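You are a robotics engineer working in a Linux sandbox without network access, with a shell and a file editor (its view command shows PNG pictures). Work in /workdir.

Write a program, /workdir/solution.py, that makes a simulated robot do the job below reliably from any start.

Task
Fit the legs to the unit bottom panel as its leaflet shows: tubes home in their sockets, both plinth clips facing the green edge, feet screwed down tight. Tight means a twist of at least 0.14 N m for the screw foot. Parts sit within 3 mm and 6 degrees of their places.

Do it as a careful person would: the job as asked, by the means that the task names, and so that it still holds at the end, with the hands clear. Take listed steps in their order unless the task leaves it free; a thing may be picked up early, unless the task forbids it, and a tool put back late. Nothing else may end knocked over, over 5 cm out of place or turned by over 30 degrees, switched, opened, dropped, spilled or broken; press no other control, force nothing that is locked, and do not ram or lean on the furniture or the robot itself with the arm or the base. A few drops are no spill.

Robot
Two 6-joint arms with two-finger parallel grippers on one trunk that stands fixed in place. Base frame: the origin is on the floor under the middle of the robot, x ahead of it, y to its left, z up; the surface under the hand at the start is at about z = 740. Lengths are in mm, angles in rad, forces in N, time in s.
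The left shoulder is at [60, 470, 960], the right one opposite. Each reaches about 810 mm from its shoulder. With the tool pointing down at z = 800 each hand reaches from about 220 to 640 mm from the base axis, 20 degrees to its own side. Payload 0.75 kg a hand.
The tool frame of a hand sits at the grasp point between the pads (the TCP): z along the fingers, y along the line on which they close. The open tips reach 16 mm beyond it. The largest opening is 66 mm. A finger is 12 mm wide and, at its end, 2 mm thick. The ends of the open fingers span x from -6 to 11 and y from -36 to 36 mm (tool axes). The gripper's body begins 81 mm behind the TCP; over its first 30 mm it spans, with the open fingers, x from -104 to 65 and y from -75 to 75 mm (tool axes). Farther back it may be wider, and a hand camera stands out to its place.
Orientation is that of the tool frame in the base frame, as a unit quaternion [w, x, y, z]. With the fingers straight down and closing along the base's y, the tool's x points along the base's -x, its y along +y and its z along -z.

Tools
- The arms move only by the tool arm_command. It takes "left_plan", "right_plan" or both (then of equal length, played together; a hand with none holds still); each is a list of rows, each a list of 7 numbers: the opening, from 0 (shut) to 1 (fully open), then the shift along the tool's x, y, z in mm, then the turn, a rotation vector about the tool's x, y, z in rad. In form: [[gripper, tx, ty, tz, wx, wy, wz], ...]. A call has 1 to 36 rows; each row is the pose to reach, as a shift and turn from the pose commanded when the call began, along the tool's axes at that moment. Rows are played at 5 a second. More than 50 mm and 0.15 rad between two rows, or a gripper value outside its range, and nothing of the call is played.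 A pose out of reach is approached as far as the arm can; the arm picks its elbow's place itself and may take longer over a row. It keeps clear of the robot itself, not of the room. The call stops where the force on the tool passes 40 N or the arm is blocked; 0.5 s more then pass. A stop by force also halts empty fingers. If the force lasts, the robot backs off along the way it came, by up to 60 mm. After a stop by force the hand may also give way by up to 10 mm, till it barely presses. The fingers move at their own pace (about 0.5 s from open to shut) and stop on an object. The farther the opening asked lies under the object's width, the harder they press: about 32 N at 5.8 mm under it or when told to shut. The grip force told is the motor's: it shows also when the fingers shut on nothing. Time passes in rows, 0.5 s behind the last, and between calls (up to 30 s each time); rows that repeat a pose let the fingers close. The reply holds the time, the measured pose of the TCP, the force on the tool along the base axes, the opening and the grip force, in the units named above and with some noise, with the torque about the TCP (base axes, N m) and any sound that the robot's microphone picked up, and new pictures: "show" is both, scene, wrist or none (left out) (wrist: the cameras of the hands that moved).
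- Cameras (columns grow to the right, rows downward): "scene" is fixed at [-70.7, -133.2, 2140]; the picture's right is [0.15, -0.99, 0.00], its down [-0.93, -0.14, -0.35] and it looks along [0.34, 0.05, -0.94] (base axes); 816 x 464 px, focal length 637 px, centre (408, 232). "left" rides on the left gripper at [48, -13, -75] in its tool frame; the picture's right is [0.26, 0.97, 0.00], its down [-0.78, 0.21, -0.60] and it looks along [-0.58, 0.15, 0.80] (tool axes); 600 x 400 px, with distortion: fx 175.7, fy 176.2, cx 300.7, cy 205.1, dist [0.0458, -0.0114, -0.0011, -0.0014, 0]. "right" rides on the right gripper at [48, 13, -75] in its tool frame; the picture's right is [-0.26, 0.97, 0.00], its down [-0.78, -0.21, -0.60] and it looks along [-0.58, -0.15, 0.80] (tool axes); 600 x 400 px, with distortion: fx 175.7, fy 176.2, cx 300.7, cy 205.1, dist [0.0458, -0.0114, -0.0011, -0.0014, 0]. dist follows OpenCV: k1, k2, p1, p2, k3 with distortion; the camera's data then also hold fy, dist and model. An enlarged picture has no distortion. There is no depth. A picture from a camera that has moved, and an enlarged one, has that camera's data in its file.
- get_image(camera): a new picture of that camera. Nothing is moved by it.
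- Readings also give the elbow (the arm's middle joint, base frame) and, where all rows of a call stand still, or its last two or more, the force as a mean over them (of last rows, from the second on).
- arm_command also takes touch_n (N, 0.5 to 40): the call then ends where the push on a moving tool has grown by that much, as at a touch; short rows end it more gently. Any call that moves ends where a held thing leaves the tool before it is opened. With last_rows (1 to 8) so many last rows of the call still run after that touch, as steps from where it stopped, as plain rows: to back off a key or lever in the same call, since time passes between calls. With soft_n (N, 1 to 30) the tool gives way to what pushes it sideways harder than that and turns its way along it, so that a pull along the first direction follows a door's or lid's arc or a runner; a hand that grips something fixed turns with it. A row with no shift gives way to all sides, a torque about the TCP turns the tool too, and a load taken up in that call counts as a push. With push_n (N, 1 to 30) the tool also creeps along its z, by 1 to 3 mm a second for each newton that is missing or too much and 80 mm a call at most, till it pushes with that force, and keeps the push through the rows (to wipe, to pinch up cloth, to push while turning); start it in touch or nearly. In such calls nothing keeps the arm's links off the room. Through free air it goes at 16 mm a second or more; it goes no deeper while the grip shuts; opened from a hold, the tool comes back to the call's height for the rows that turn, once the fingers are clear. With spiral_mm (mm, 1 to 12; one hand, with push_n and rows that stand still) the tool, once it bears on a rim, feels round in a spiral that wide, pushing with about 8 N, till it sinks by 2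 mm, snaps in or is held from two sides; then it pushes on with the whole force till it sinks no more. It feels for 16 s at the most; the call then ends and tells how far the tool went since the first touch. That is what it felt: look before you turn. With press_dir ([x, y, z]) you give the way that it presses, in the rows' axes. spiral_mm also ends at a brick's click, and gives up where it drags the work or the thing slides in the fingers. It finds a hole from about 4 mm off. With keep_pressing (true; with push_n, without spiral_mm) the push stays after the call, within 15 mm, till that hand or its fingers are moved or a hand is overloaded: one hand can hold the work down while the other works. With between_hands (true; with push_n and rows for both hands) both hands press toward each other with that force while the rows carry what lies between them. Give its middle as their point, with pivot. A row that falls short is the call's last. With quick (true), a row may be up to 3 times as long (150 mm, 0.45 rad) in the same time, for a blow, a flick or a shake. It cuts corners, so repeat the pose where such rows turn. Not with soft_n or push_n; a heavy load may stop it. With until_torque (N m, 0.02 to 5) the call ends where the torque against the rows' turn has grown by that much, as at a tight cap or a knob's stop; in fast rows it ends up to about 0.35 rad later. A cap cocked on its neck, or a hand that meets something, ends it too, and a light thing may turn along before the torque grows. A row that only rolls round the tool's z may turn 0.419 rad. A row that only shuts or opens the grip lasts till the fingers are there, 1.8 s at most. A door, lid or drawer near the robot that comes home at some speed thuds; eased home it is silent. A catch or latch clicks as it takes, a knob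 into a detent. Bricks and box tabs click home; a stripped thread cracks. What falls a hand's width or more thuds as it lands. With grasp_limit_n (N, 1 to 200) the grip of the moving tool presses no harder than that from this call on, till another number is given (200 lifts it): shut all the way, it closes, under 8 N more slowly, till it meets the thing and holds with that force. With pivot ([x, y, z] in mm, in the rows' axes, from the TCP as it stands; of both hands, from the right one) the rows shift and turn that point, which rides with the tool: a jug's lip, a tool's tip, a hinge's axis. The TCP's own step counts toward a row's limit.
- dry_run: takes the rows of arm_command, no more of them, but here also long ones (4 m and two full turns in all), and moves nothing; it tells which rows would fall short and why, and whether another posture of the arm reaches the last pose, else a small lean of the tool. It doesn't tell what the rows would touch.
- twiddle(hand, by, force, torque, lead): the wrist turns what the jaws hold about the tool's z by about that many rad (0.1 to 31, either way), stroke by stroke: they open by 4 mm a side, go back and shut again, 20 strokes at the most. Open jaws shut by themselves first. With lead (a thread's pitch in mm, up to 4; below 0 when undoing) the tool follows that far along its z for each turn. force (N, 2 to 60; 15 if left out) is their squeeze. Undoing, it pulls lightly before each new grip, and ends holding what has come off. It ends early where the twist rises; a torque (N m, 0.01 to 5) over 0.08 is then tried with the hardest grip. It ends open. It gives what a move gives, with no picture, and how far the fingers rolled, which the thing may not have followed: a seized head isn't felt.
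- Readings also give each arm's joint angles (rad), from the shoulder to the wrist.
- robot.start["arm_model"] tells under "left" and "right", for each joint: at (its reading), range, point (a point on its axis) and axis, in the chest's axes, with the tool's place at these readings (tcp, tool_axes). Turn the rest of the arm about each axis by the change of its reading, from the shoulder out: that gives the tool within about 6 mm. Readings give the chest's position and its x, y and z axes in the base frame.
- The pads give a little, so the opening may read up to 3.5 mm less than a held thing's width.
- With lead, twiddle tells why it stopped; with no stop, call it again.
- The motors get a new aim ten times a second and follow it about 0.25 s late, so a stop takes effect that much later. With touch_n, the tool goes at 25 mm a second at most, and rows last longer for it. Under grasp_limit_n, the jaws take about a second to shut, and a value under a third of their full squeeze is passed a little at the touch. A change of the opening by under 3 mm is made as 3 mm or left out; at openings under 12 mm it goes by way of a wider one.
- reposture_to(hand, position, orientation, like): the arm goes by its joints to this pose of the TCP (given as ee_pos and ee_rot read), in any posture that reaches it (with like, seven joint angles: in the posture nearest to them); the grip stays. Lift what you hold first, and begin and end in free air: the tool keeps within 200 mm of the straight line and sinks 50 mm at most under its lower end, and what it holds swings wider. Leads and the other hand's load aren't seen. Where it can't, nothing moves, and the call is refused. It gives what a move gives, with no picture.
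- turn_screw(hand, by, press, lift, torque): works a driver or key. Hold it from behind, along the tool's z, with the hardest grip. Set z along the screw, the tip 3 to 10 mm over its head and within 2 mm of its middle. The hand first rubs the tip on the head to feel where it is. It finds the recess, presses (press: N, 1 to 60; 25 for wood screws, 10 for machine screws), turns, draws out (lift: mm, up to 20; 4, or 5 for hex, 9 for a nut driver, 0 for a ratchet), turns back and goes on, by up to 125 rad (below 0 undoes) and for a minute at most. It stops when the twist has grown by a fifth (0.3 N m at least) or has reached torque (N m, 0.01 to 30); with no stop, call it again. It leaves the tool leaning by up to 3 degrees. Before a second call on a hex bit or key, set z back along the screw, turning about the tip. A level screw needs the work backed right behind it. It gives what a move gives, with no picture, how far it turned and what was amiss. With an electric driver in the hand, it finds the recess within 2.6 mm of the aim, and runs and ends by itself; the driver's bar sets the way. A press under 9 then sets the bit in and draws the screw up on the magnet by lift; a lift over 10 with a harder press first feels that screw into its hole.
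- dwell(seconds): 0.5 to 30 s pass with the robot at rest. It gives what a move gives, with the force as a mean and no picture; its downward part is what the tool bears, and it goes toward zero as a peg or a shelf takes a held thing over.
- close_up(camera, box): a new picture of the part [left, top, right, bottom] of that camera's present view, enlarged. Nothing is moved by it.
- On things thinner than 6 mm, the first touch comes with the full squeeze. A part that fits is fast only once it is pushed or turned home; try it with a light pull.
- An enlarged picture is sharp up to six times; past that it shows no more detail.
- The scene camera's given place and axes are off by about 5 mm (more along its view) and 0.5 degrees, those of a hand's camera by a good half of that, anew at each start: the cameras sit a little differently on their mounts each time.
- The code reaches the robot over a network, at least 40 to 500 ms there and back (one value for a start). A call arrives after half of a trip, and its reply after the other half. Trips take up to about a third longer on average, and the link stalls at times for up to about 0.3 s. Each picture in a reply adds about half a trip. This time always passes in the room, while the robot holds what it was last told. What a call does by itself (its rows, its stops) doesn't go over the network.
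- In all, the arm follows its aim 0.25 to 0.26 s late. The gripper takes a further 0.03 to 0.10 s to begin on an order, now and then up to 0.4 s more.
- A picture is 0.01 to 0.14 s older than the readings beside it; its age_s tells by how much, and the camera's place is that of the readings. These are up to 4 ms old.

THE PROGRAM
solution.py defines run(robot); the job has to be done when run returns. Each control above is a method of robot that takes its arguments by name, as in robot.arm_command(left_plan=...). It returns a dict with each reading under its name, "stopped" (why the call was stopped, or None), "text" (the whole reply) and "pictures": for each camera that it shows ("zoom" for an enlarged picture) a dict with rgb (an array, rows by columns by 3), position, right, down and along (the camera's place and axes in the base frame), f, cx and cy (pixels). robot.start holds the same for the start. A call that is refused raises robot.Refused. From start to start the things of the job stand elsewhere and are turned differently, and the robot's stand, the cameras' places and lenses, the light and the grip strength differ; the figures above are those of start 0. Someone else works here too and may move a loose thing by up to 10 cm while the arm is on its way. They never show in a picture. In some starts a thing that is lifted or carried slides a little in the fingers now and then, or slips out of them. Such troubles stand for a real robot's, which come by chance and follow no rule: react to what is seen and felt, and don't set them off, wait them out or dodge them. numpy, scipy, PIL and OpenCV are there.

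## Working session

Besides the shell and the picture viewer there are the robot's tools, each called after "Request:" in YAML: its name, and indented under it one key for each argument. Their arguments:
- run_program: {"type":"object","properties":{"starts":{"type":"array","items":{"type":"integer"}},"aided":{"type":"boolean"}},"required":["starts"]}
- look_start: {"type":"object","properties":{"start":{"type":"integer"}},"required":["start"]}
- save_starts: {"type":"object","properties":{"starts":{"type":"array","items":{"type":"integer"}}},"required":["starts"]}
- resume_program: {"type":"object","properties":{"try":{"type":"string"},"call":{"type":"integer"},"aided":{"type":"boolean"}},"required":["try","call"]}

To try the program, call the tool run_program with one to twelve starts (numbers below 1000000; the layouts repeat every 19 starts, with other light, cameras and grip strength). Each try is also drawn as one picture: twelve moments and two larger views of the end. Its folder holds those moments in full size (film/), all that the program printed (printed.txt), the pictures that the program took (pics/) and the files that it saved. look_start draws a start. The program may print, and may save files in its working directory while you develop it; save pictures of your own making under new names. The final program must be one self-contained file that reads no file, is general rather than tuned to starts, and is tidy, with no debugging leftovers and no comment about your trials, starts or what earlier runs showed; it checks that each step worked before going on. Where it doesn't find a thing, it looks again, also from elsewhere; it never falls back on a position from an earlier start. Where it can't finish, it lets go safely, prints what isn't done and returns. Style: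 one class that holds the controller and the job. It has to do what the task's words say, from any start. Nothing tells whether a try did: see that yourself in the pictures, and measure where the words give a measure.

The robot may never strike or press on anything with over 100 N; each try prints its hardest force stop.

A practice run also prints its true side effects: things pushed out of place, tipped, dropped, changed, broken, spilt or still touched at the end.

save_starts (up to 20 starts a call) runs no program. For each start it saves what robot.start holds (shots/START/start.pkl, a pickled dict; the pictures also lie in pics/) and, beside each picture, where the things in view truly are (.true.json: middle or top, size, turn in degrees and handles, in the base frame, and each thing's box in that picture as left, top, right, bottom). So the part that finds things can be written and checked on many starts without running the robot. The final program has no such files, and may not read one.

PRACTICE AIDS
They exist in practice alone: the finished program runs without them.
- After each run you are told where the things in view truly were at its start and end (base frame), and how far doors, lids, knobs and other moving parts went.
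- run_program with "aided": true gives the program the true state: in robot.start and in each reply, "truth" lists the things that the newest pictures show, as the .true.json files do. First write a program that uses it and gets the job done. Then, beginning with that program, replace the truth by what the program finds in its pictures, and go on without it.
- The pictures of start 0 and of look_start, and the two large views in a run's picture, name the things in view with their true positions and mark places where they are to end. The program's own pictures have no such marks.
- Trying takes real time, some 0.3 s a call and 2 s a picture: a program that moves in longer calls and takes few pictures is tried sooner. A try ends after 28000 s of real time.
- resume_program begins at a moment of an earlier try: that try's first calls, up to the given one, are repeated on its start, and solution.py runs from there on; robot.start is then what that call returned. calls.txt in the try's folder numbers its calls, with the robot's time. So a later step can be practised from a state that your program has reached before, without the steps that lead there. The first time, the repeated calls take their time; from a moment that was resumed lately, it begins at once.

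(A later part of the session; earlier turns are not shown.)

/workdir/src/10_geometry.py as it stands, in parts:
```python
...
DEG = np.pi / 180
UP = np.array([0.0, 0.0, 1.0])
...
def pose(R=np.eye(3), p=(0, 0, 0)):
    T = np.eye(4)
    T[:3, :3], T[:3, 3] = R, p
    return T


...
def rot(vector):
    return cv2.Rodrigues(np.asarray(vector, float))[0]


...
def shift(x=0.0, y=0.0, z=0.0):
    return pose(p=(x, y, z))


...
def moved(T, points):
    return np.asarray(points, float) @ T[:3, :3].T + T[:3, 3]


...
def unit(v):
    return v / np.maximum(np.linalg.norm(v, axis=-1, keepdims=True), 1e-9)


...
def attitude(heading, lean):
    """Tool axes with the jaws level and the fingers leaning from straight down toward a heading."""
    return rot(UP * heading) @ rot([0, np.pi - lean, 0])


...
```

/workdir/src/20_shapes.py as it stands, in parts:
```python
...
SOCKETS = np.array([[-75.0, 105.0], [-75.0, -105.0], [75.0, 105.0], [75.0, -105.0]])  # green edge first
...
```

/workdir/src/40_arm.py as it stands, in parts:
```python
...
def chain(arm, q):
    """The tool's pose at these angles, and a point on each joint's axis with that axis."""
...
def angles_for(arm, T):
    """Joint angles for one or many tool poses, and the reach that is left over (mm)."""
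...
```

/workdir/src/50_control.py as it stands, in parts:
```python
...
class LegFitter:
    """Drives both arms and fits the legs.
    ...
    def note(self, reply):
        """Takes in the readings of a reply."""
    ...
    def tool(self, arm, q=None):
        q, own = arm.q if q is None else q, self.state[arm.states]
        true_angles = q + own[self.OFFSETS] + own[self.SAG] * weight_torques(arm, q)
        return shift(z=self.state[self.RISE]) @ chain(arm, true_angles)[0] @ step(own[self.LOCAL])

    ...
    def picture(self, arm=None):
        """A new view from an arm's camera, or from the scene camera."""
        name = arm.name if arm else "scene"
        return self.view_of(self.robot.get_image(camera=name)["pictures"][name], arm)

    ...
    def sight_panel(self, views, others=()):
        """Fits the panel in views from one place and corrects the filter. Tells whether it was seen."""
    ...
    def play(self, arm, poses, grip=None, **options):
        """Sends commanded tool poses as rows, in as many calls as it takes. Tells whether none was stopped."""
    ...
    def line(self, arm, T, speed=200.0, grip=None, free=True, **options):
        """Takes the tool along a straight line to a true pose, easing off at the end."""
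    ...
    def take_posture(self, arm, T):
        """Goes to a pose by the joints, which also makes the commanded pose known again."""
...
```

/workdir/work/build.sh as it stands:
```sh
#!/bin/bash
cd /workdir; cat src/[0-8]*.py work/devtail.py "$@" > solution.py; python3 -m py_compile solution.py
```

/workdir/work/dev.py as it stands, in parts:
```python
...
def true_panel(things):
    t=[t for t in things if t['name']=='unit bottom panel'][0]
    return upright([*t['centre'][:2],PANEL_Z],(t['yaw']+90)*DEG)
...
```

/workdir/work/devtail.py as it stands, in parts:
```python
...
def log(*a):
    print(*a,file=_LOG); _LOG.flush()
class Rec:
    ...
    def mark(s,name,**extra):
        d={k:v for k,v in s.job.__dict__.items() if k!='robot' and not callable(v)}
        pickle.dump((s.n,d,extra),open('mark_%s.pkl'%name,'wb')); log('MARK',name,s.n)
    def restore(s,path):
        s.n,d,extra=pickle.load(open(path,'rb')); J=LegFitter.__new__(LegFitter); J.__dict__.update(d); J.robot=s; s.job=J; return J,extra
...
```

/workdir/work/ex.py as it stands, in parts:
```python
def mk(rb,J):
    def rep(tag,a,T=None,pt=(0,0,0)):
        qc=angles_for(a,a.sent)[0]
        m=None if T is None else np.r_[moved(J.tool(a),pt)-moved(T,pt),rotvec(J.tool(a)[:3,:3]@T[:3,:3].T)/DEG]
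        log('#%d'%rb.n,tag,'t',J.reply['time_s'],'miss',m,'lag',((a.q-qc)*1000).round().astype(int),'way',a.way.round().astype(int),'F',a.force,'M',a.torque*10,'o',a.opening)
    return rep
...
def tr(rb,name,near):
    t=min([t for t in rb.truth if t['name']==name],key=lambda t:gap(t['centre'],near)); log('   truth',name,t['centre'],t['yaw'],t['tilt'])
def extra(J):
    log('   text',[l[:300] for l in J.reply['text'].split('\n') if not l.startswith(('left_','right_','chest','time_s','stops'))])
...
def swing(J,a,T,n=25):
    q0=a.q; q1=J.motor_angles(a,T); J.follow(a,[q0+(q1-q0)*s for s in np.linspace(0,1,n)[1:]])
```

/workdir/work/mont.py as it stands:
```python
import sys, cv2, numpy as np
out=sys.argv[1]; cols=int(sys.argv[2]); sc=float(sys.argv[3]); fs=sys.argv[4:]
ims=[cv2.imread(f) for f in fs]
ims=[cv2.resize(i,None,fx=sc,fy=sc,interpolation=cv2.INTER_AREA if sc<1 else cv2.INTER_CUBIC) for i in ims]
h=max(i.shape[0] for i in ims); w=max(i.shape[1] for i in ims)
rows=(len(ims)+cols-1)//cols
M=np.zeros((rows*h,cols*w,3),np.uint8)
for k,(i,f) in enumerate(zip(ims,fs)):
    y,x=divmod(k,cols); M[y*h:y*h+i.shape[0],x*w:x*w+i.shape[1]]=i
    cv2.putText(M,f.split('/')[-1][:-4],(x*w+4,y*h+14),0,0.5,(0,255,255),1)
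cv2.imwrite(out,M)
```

Request:
resume_program:
  try: "011_start14"
  call: 107
  aided: true

```text
start 14: the program ran to its end; ended at 424 s after 27 calls; force stops 0; side effects: none; picture: runs/012_start14/film.png
truly, at the start (base frame, mm): unit bottom panel middle [371.0, 75.0, 773.0], turned 1.0 degrees; leg tube middle [358.0, 243.0, 797.0], turned 49.0 degrees; leg tube middle [508.0, 377.0, 797.0], turned 162.0 degrees; leg tube middle [375.0, 438.0, 797.0], turned -67.0 degrees; leg tube middle [294.0, 398.0, 797.0], turned 79.0 degrees; plinth clip middle [278.0, 316.0, 765.0], turned -128.0 degrees; plinth clip middle [277.0, 472.0, 765.0], turned 138.0 degrees; screw foot middle [502.0, -245.0, 771.0], turned -29.0 degrees; screw foot middle [419.0, -324.0, 771.0], turned 164.0 degrees; screw foot middle [281.0, -263.0, 772.0], turned 53.0 degrees; screw foot middle [488.0, -141.0, 771.0], turned -16.0 degrees; unit legs kit board middle [372.0, 85.0, 758.0], turned -88.0 degrees; unit legs leaflet middle [666.0, 189.0, 873.0], turned -89.0 degrees
truly, at the end (base frame, mm): unit bottom panel middle [371.0, 76.0, 773.0], turned 0.0 degrees; leg tube middle [266.0, 2.0, 823.0], turned 60.0 degrees; leg tube middle [508.0, 377.0, 797.0], turned 162.0 degrees; leg tube middle [375.0, 438.0, 797.0], turned -67.0 degrees; leg tube middle [294.0, 398.0, 797.0], turned 79.0 degrees; plinth clip middle [266.0, -8.0, 813.0], turned 1.0 degrees; plinth clip middle [277.0, 472.0, 765.0], turned 138.0 degrees; screw foot middle [502.0, -245.0, 771.0], turned -29.0 degrees; screw foot middle [419.0, -324.0, 771.0], turned 164.0 degrees; screw foot middle [281.0, -263.0, 772.0], turned 53.0 degrees; screw foot middle [266.0, 2.0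, 877.0], turned 115.0 degrees; unit legs kit board middle [372.0, 85.0, 758.0], turned -88.0 degrees; wax tin middle [480.0, 735.0, 749.0], turned -90.0 degrees; unit legs leaflet middle [666.0, 189.0, 873.0], turned -89.0 degrees; brown mailer right inner wall middle [353.0, 809.0, 741.0], turned to 0.0 degrees (shut 90.0, open 0.0)
truly, parts that move: brown mailer right inner wall turns from 90 (shut) to 0 (open) degrees: 0 at the start, 0 to 0 on the way, 0 at the end
```

```bash
cd /workdir; cut -c1-700 runs/012_start14/log.txt; cd runs/012_start14/pics; python3 /workdir/work/mont.py /workdir/work/a.png 3 0.75 $(ls *.png | tail -9)
```

```text
#111 hover t 134.6 miss [ 0.3 -0.7 -1.3 -0.1 -0.1  0.1] lag [-6 42 -4  3  3  5] way [ 1 -1  1 -1 -1 -1] F [ 3.4  8.7 -0.5] M [-0.2  0.7 -1. ] o 49.8
#112 z 102 t 135.7 miss [ 0.3 -1.   1.5 -0.1 -0.1  0.1] lag [-6 15 -4 -4  6 -7] way [ 1  1  1  1 -1  1] F [ 0.4 -0.4  1.8] M [-0.7  0.4  0.9] o 49.8
#113 z 98 t 136.8 miss [ 0.3  0.1  1.5 -0.  -0.2  0.1] lag [-5 16 -6 -4  4 -5] way [ 1  1  1  1 -1  1] F [2.  0.5 2.5] M [-0.9  0.6  0.9] o 49.8
#114 z 94 t 137.9 miss [ 0.3  0.4  1.6 -0.1 -0.1  0.1] lag [ -2  18 -10  -4   7  -5] way [ 0  1  1  1 -1  1] F [1.4 2.5 2.6] M [-0.7  0.6  0.5] o 49.8
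#115 z 90 t 139.0 miss [ 0.3  0.6  1.8 -0.1 -0.1 -0.1] lag [  2  19 -13  -4   9  -2] way [ 0  1  1  1 -1  1] F [0.6 0.9 2.7] M [-1.   0.2  0.8] o 49.8
#116 z 86 t 140.2 miss [-0.1  1.   1.7  0.1 -0.1  0.2] lag [  6  18 -10  -3   6   5] way [-1  1  1  1 -1 -1] F [0.5 4.7 8.8] M [-1.7  0.6 -1.1] o 49.8
#117 z 82 t 141.3 miss [ 0.3  1.7  5.5  0.3 -0.2  0.1] lag [  6  13 -14  -3  10  -5] way [-1  1  1  1 -1  1] F [ 1.8  5.  10.8] M [-2.7  1.4  1.1] o 49.8
   truth screw foot [267.0, 2.0, 879.0] 9.0 0
   truth leg tube [267.0, 1.0, 823.0] 60.0 0
MARK in 118
   #119 STOPPED the arm has no room for the strokes
#119 twiddle t 192.6 miss [  -0.3    0.7    7.8   -2.5   -2.3 -177. ] lag [  -6   46  -54   18   45 3068] way [-1  1  1  1 -1  1] F [-2.2 -2.2  4.1] M [ 0.2 -0.8  0.7] o 49.0
   text ['fingers rolled: 2.67', 'strokes: 5', 'stopped: the arm has no room for the strokes']
   truth screw foot [269.0, 1.0, 878.0] -141.0 2
   truth leg tube [267.0, 1.0, 823.0] 59.0 2
MARK tw0 120
#121 twiddle t 263.1 miss [   0.     2.7    4.8   -4.1   -3.2 -177.4] lag [ -11   73  -92   30   72 3070] way [-1  1  1  1 -1  1] F [0.3 1.9 1.9] M [-0.8 -0.2  0.2] o 66.0
   text ['fingers rolled: 1.065', 'strokes: 4']
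   truth screw foot [266.0, 2.0, 877.0] 164.0 0
   truth leg tube [266.0, 2.0, 823.0] 60.0 0
MARK tw1 122
#123 twiddle t 334.0 miss [   1.8    2.9    7.7   -5.4   -4.5 -177.8] lag [ -16   95 -141   36  118 3072] way [-1  1  1  1 -1  1] F [-0.7 -0.2  1.2] M [0.6 0.1 0.4] o 66.0
   text ['fingers rolled: 0.855', 'strokes: 4']
   truth screw foot [266.0, 2.0, 877.0] 119.0 0
   truth leg tube [266.0, 2.0, 823.0] 60.0 0
MARK tw2 124
   #125 STOPPED the arm has no room for the strokes
#125 twiddle t 388.8 miss [   2.8    0.9    5.1   -5.8   -5.  -178. ] lag [ -20   99 -139   37  120 3072] way [-1  1  1  1 -1  1] F [0.5 3.2 1.1] M [ 0.  -0.2  0.7] o 48.4
   text ['fingers rolled: 0.052', 'strokes: 3', 'stopped: the arm has no room for the strokes']
   truth screw foot [272.0, -1.0, 878.0] 119.0 4
   truth leg tube [268.0, 1.0, 824.0] 60.0 4
MARK tw3 126
   #127 STOPPED the force on the tool changed by as much as was asked; the commanded pose is now the measured one
#127 twiddle t 412.5 miss [   6.6    2.    31.    -6.5   -4.7 -178. ] lag [ -29   94 -216   44  203 3066] way [-1  1  1  1 -1  1] F [-4.8 -9.6 -1.6] M [1.1 0.5 0.3] o 66.0
   text ['stopped: the force on the tool changed by as much as was asked; the commanded pose is now the measured one', 'fingers rolled: 0.0', 'strokes: 0']
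   truth screw foot [266.0, 2.0, 877.0] 119.0 0
   truth leg tube [266.0, 2.0, 823.0] 60.0 0
MARK tw4 128
   #129 STOPPED the jaws are shut, and hold nothing
#129 twiddle t 418.3 miss [   9.4    1.    32.9   -6.    -4.8 -178.5] lag [ -33   93 -221   39  208 3072] way [-1  1  1  1 -1  1] F [-2.6 -7.1 -0.7] M [0.9 0.  0.5] o 0.0
   text ['fingers rolled: 0.0', 'strokes: 0', 'stopped: the jaws are shut, and hold nothing']
   truth screw foot [266.0, 2.0, 877.0] 115.0 0
   truth leg tube [266.0, 2.0, 823.0] 60.0 0
MARK tw5 130
   #131 STOPPED the jaws are shut, and hold nothing
#131 twiddle t 420.7 miss [   9.3    1.1   33.    -6.    -4.8 -178.6] lag [ -32   93 -221   39  207 3073] way [-1  1  1  1 -1  1] F [-3.  -6.4  0.4] M [0.6 0.  0.8] o 0.0
   text ['fingers rolled: 0.0', 'strokes: 0', 'stopped: the jaws are shut, and hold nothing']
   truth screw foot [266.0, 2.0, 877.0] 115.0 0
   truth leg tube [266.0, 2.0, 823.0] 60.0 0
MARK tw6 132
   #133 STOPPED the jaws are shut, and hold nothing
#133 twiddle t 423.2 miss [   9.3    1.4   32.9   -6.    -4.8 -178.6] lag [ -32   94 -223   39  208 3073] way [-1  1  1  1 -1  1] F [-1.8 -5.8 -0.4] M [ 0.7 -0.2  0.5] o 0.0
   text ['fingers rolled: 0.0', 'strokes: 0', 'stopped: the jaws are shut, and hold nothing']
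   truth screw foot [266.0, 2.0, 877.0] 115.0 0
   truth leg tube [266.0, 2.0, 823.0] 60.0 0
MARK tw7 134
```

View /workdir/work/a.png

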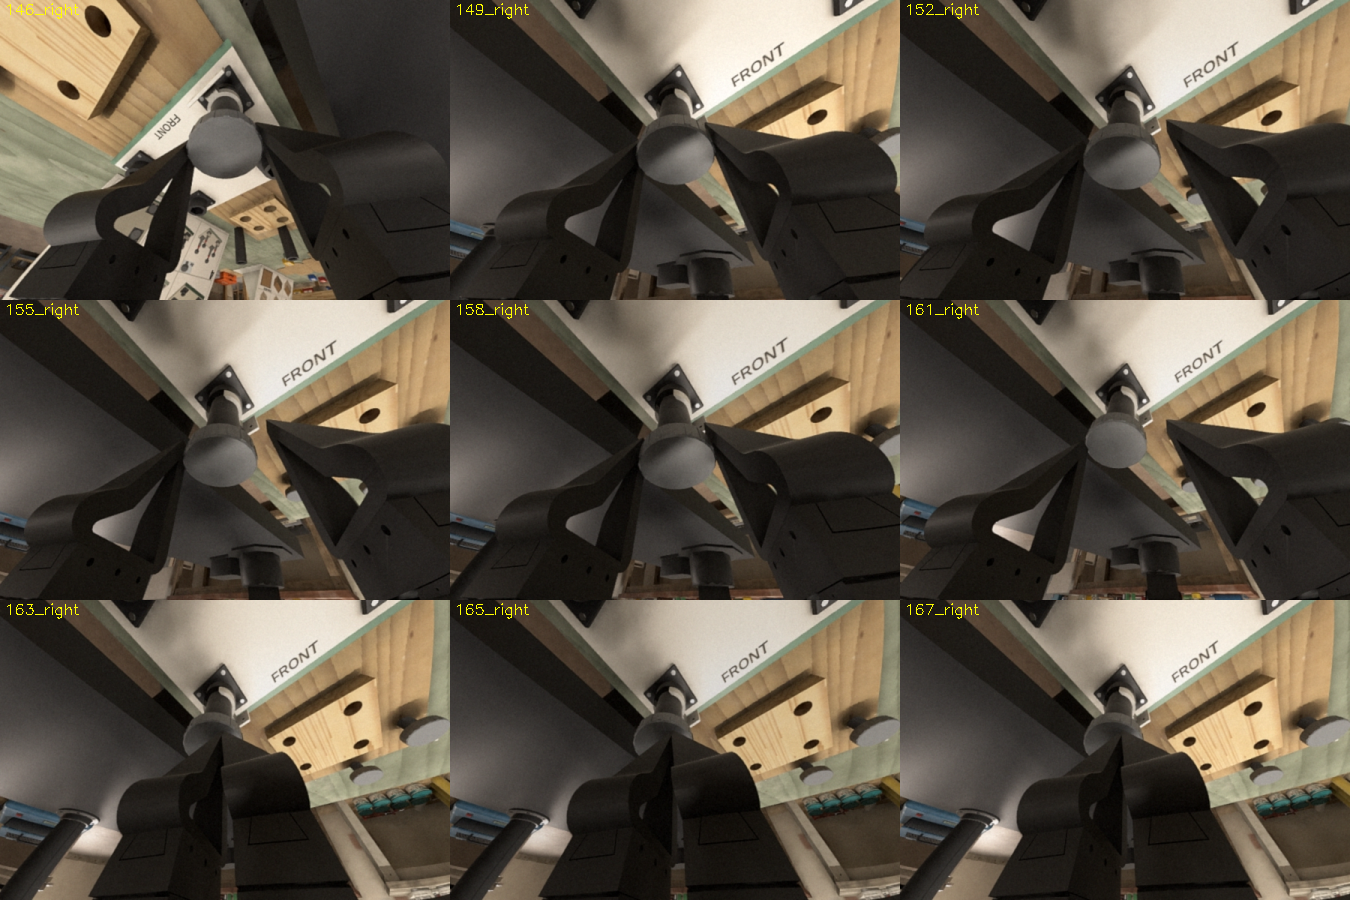

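```bash
cd /workdir; cat > work/e9.py <<'EOF'
def experiment(rb):
    J,ex=rb.restore('/workdir/runs/012_start14/mark_in.pkl'); L,R=J.arms; rep=mk(rb,J); G=ex['G']; S0=moved(J.panel,[*SOCKETS[0],0])
    def roll(angle,grip,per=0.41,**o):
        n=int(abs(angle)/per)+1; q0=R.q[5]
        J.note(rb.arm_command(right_plan=[[grip,0,0,0,0,0,0]]+[[grip,0,0,0,0,0,angle*(k+1)/n] for k in range(n)],**o))
        R.sent=chain(R,R.q)[0] if J.reply['stopped'] else R.sent@pose(rot(UP*angle)); R.grip=grip
        return not J.reply['stopped']
    z=90
    J.play(R,[R.sent],grip=1.0)
    J.line(R,pose(attitude(66*DEG,0),S0+[0,0,z+40]),50); roll(-2.5,1.0)
    for k in range(9):
        ok=roll(2.5,0.0,0.3,until_torque=0.25); rep('turn',R,None)
        ok=ok and roll(2.5,0.0,0.3,until_torque=0.25); rep('turn',R,None); log('  q6',R.q[5])
        J.picture(R); tr(rb,'screw foot',S0); tr(rb,'leg tube',S0)
        rb.mark('s%d'%k,G=G)
        if not ok: break
        roll(-2.5,1.0); z-=2.4
        J.line(R,pose(attitude(66*DEG,0),S0+[0,0,z+40]),50); roll(-2.5,1.0)
    for k in range(14):
        ok=roll(0.05,0.0); log('  q6 %.3f lag %.3f'%(R.q[5],R.q[5]-angles_for(R,R.sent)[0][5]),R.torque*100); extra(J) if 'crack' in J.reply['text'] else 0
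        if k%2: J.picture(R); tr(rb,'screw foot',S0); tr(rb,'leg tube',S0); tr(rb,'unit bottom panel',S0)
EOF
work/build.sh work/ex.py work/e9.py
```

```text
(no output)
```

Request:
resume_program:
  try: "012_start14"
  call: 118
  aided: true

```text
start 14: the program ran to its end; ended at 227 s after 56 calls; force stops 0; side effects: plinth foot3 is still touched; picture: runs/013_start14/film.png
truly, at the start (base frame, mm): unit bottom panel middle [371.0, 75.0, 773.0], turned 1.0 degrees; leg tube middle [358.0, 243.0, 797.0], turned 49.0 degrees; leg tube middle [508.0, 377.0, 797.0], turned 162.0 degrees; leg tube middle [375.0, 438.0, 797.0], turned -67.0 degrees; leg tube middle [294.0, 398.0, 797.0], turned 79.0 degrees; plinth clip middle [278.0, 316.0, 765.0], turned -128.0 degrees; plinth clip middle [277.0, 472.0, 765.0], turned 138.0 degrees; screw foot middle [502.0, -245.0, 771.0], turned -29.0 degrees; screw foot middle [419.0, -324.0, 771.0], turned 164.0 degrees; screw foot middle [281.0, -263.0, 772.0], turned 53.0 degrees; screw foot middle [488.0, -141.0, 771.0], turned -16.0 degrees; unit legs kit board middle [372.0, 85.0, 758.0], turned -88.0 degrees; unit legs leaflet middle [666.0, 189.0, 873.0], turned -89.0 degrees
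truly, at the end (base frame, mm): unit bottom panel middle [370.0, 76.0, 773.0], turned 0.0 degrees; leg tube middle [264.0, 2.0, 823.0], turned 55.0 degrees; leg tube middle [508.0, 377.0, 797.0], turned 162.0 degrees; leg tube middle [375.0, 438.0, 797.0], turned -67.0 degrees; leg tube middle [294.0, 398.0, 797.0], turned 79.0 degrees; plinth clip middle [265.0, -8.0, 813.0], turned 2.0 degrees; plinth clip middle [277.0, 472.0, 765.0], turned 138.0 degrees; screw foot middle [502.0, -245.0, 771.0], turned -29.0 degrees; screw foot middle [419.0, -324.0, 771.0], turned 164.0 degrees; screw foot middle [281.0, -263.0, 772.0], turned 53.0 degrees; screw foot middle [264.0, 3.0, 867.0], turned 4.0 degrees; unit legs kit board middle [372.0, 85.0, 758.0], turned -88.0 degrees; wax tin middle [480.0, 735.0, 749.0], turned -90.0 degrees; unit legs leaflet middle [666.0, 189.0, 873.0], turned -89.0 degrees; brown mailer right inner wall middle [353.0, 809.0, 741.0], turned to 0.0 degrees (shut 90.0, open 0.0)
truly, parts that move: brown mailer right inner wall turns from 90 (shut) to 0 (open) degrees: 0 at the start, 0 to 0 on the way, 0 at the end
```

```bash
cd /workdir; cut -c1-300 runs/013_start14/log.txt | sed 's/miss None//; s/way \[[^]]*\]//'
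```

```text
#122 turn t 149.5  lag [  6  40  -1   4   2 -15]  F [ 2.5  7.6 -0.1] M [-0.6  1.6  1. ] o 50.2
#123 turn t 152.2  lag [  5  38  -1   0  -7 -19]  F [3.5 8.7 0.2] M [ 0.9 -0.7  1.3] o 50.2
  q6 2.454
   truth screw foot [268.0, 1.0, 880.0] 84.0 1
   truth leg tube [267.0, 1.0, 826.0] 57.0 1
MARK s0 124
#128 turn t 162.1  lag [  7  19   1   7   4 -13]  F [-3.8 -3.   0. ] M [1.1 1.2 1.4] o 49.8
#129 turn t 165.0  lag [ -1  20  -1  -2  -5 -11]  F [-0.4 -4.4 -0.6] M [ 2.6 -2.2  1. ] o 49.8
  q6 2.464
   truth screw foot [269.0, -1.0, 876.0] 161.0 2
   truth leg tube [267.0, -1.0, 825.0] 59.0 2
MARK s1 130
#134 turn t 174.1  lag [  6  21   4   5   8 -10]  F [-3.7 -2.3 -0.8] M [-0.5  1.9  1.1] o 50.4
#135 turn t 177.0  lag [  5  22   2   1  -2 -11]  F [1.2 2.3 1.9] M [-1.7  0.5  0.9] o 50.4
  q6 2.461
   truth screw foot [268.0, 0.0, 874.0] -124.0 1
   truth leg tube [267.0, 0.0, 825.0] 58.0 1
MARK s2 136
#140 turn t 186.0  lag [  3  38   3   4   4 -13]  F [-0.3  0.8  0.4] M [1.2 1.6 0.9] o 50.1
#141 turn t 188.8  lag [  1  37   0  -1  -8 -16]  F [ 2.2  4.8 -0.2] M [ 2.8 -2.4  1.1] o 50.1
  q6 2.459
   truth screw foot [268.0, -1.0, 873.0] -47.0 1
   truth leg tube [267.0, -1.0, 826.0] 58.0 1
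MARK s3 142
#146 turn t 197.9  lag [  2  20   4   1   8 -13]  F [-2.1 -4.4  1.9] M [0.1 0.1 1.2] o 49.9
#147 turn t 200.6  lag [  5  20   5   4  10 -19]  F [-2.3 -2.8 -0.5] M [-3.   1.9  1.7] o 49.9
  q6 2.457
   truth screw foot [267.0, -2.0, 868.0] 28.0 2
   truth leg tube [267.0, -1.0, 824.0] 58.0 1
MARK s4 148
   #152 STOPPED stopped in row 4 (right hand): the torque grew by the amount asked; the commanded pose is now the measured one
#152 turn t 209.1  lag [0 0 0 0 0 0]  F [-1.3 -1.1  0.3] M [ 1.1 -0.9 -0.8] o 49.9
#152 turn t 209.1  lag [0 0 0 0 0 0]  F [-1.3 -1.1  0.3] M [ 1.1 -0.9 -0.8] o 49.9
  q6 -2.046
   truth screw foot [265.0, -1.0, 867.0] 10.0 0
   truth leg tube [266.0, 0.0, 823.0] 61.0 1
MARK s5 153
  q6 -2.009 lag -0.013 [13. -8.  9.]
  q6 -1.969 lag -0.023 [-26.   9.  31.]
   truth screw foot [266.0, 0.0, 867.0] 5.0 1
   truth leg tube [266.0, 0.0, 823.0] 57.0 1
   truth unit bottom panel [371.0, 75.0, 773.0] 0.0 0
  q6 -1.932 lag -0.036 [ 2.  5. 82.]
  q6 -1.885 lag -0.039 [-39.   7.  87.]
   truth screw foot [266.0, 0.0, 867.0] 3.0 0
   truth leg tube [266.0, 0.0, 823.0] 54.0 0
   truth unit bottom panel [371.0, 75.0, 773.0] 0.0 0
  q6 -1.834 lag -0.038 [ 7.  1. 96.]
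  q6 -1.792 lag -0.046 [ -2.  11. 106.]
   truth screw foot [266.0, 0.0, 867.0] 2.0 0
   truth leg tube [266.0, 0.0, 823.0] 54.0 0
   truth unit bottom panel [371.0, 75.0, 773.0] 0.0 0
  q6 -1.742 lag -0.046 [ -7.  16. 106.]
  q6 -1.681 lag -0.035 [ 5.  4. 74.]
   truth screw foot [266.0, 0.0, 867.0] 3.0 0
   truth leg tube [266.0, 0.0, 823.0] 55.0 0
   truth unit bottom panel [371.0, 75.0, 773.0] 0.0 0
  q6 -1.630 lag -0.034 [ 2.  5. 70.]
  q6 -1.585 lag -0.039 [ 8.  6. 75.]
   truth screw foot [266.0, 0.0, 867.0] 3.0 0
   truth leg tube [266.0, 0.0, 823.0] 54.0 0
   truth unit bottom panel [371.0, 75.0, 773.0] 0.0 0
  q6 -1.538 lag -0.042 [10.  6. 88.]
  q6 -1.487 lag -0.041 [ 10.  12. 112.]
   truth screw foot [265.0, 1.0, 867.0] 2.0 0
   truth leg tube [265.0, 1.0, 823.0] 53.0 0
   truth unit bottom panel [370.0, 75.0, 773.0] 0.0 0
  q6 -1.419 lag -0.023 [ 5. -2. 44.]
  q6 -1.374 lag -0.028 [-10.  -3.  60.]
   truth screw foot [264.0, 3.0, 867.0] 4.0 1
   truth leg tube [264.0, 2.0, 823.0] 55.0 1
   truth unit bottom panel [370.0, 76.0, 773.0] 0.0 0
```

```bash
cd /workdir
cat > work/e10.py <<'EOF'
def experiment(rb):
    J=LegFitter(rb); rb.job=J; L,R=J.arms
    for a,s in ((L,1),(R,-1)): J.take_posture(a,pose(attitude(0,0),[280,s*500,1020]))
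    J.picture()
    J.panel=true_panel(rb.start['truth']); P=J.panel[:3,3].copy()
    for a,s in ((R,-1),(L,1)):
        for k,(dx,dy,z,hd,t) in enumerate([(-70,230,200,0,0),(70,300,220,0,5),(0,300,240,-90,0),(20,100,170,-45,15)]):
            T=pose(attitude(s*hd*DEG,t*DEG),P+[dx,s*dy,z])
            while angles_for(a,T)[1]<20: T=shift(*(unit(a.shoulder-T[:3,3])*[5,5,0]))@T
            swing(J,a,T,12); ok=J.sight_panel([J.picture(a)]); log(a.name,k,ok,J.tool(a)[:3,3]-T[:3,3],J.panel[:3,3]-P)
        if a is R: swing(J,a,pose(attitude(0,0),[280,s*500,1020]),12)
    rb.mark('end')
EOF
work/build.sh work/ex.py work/e10.py
```

```text
(no output)
```

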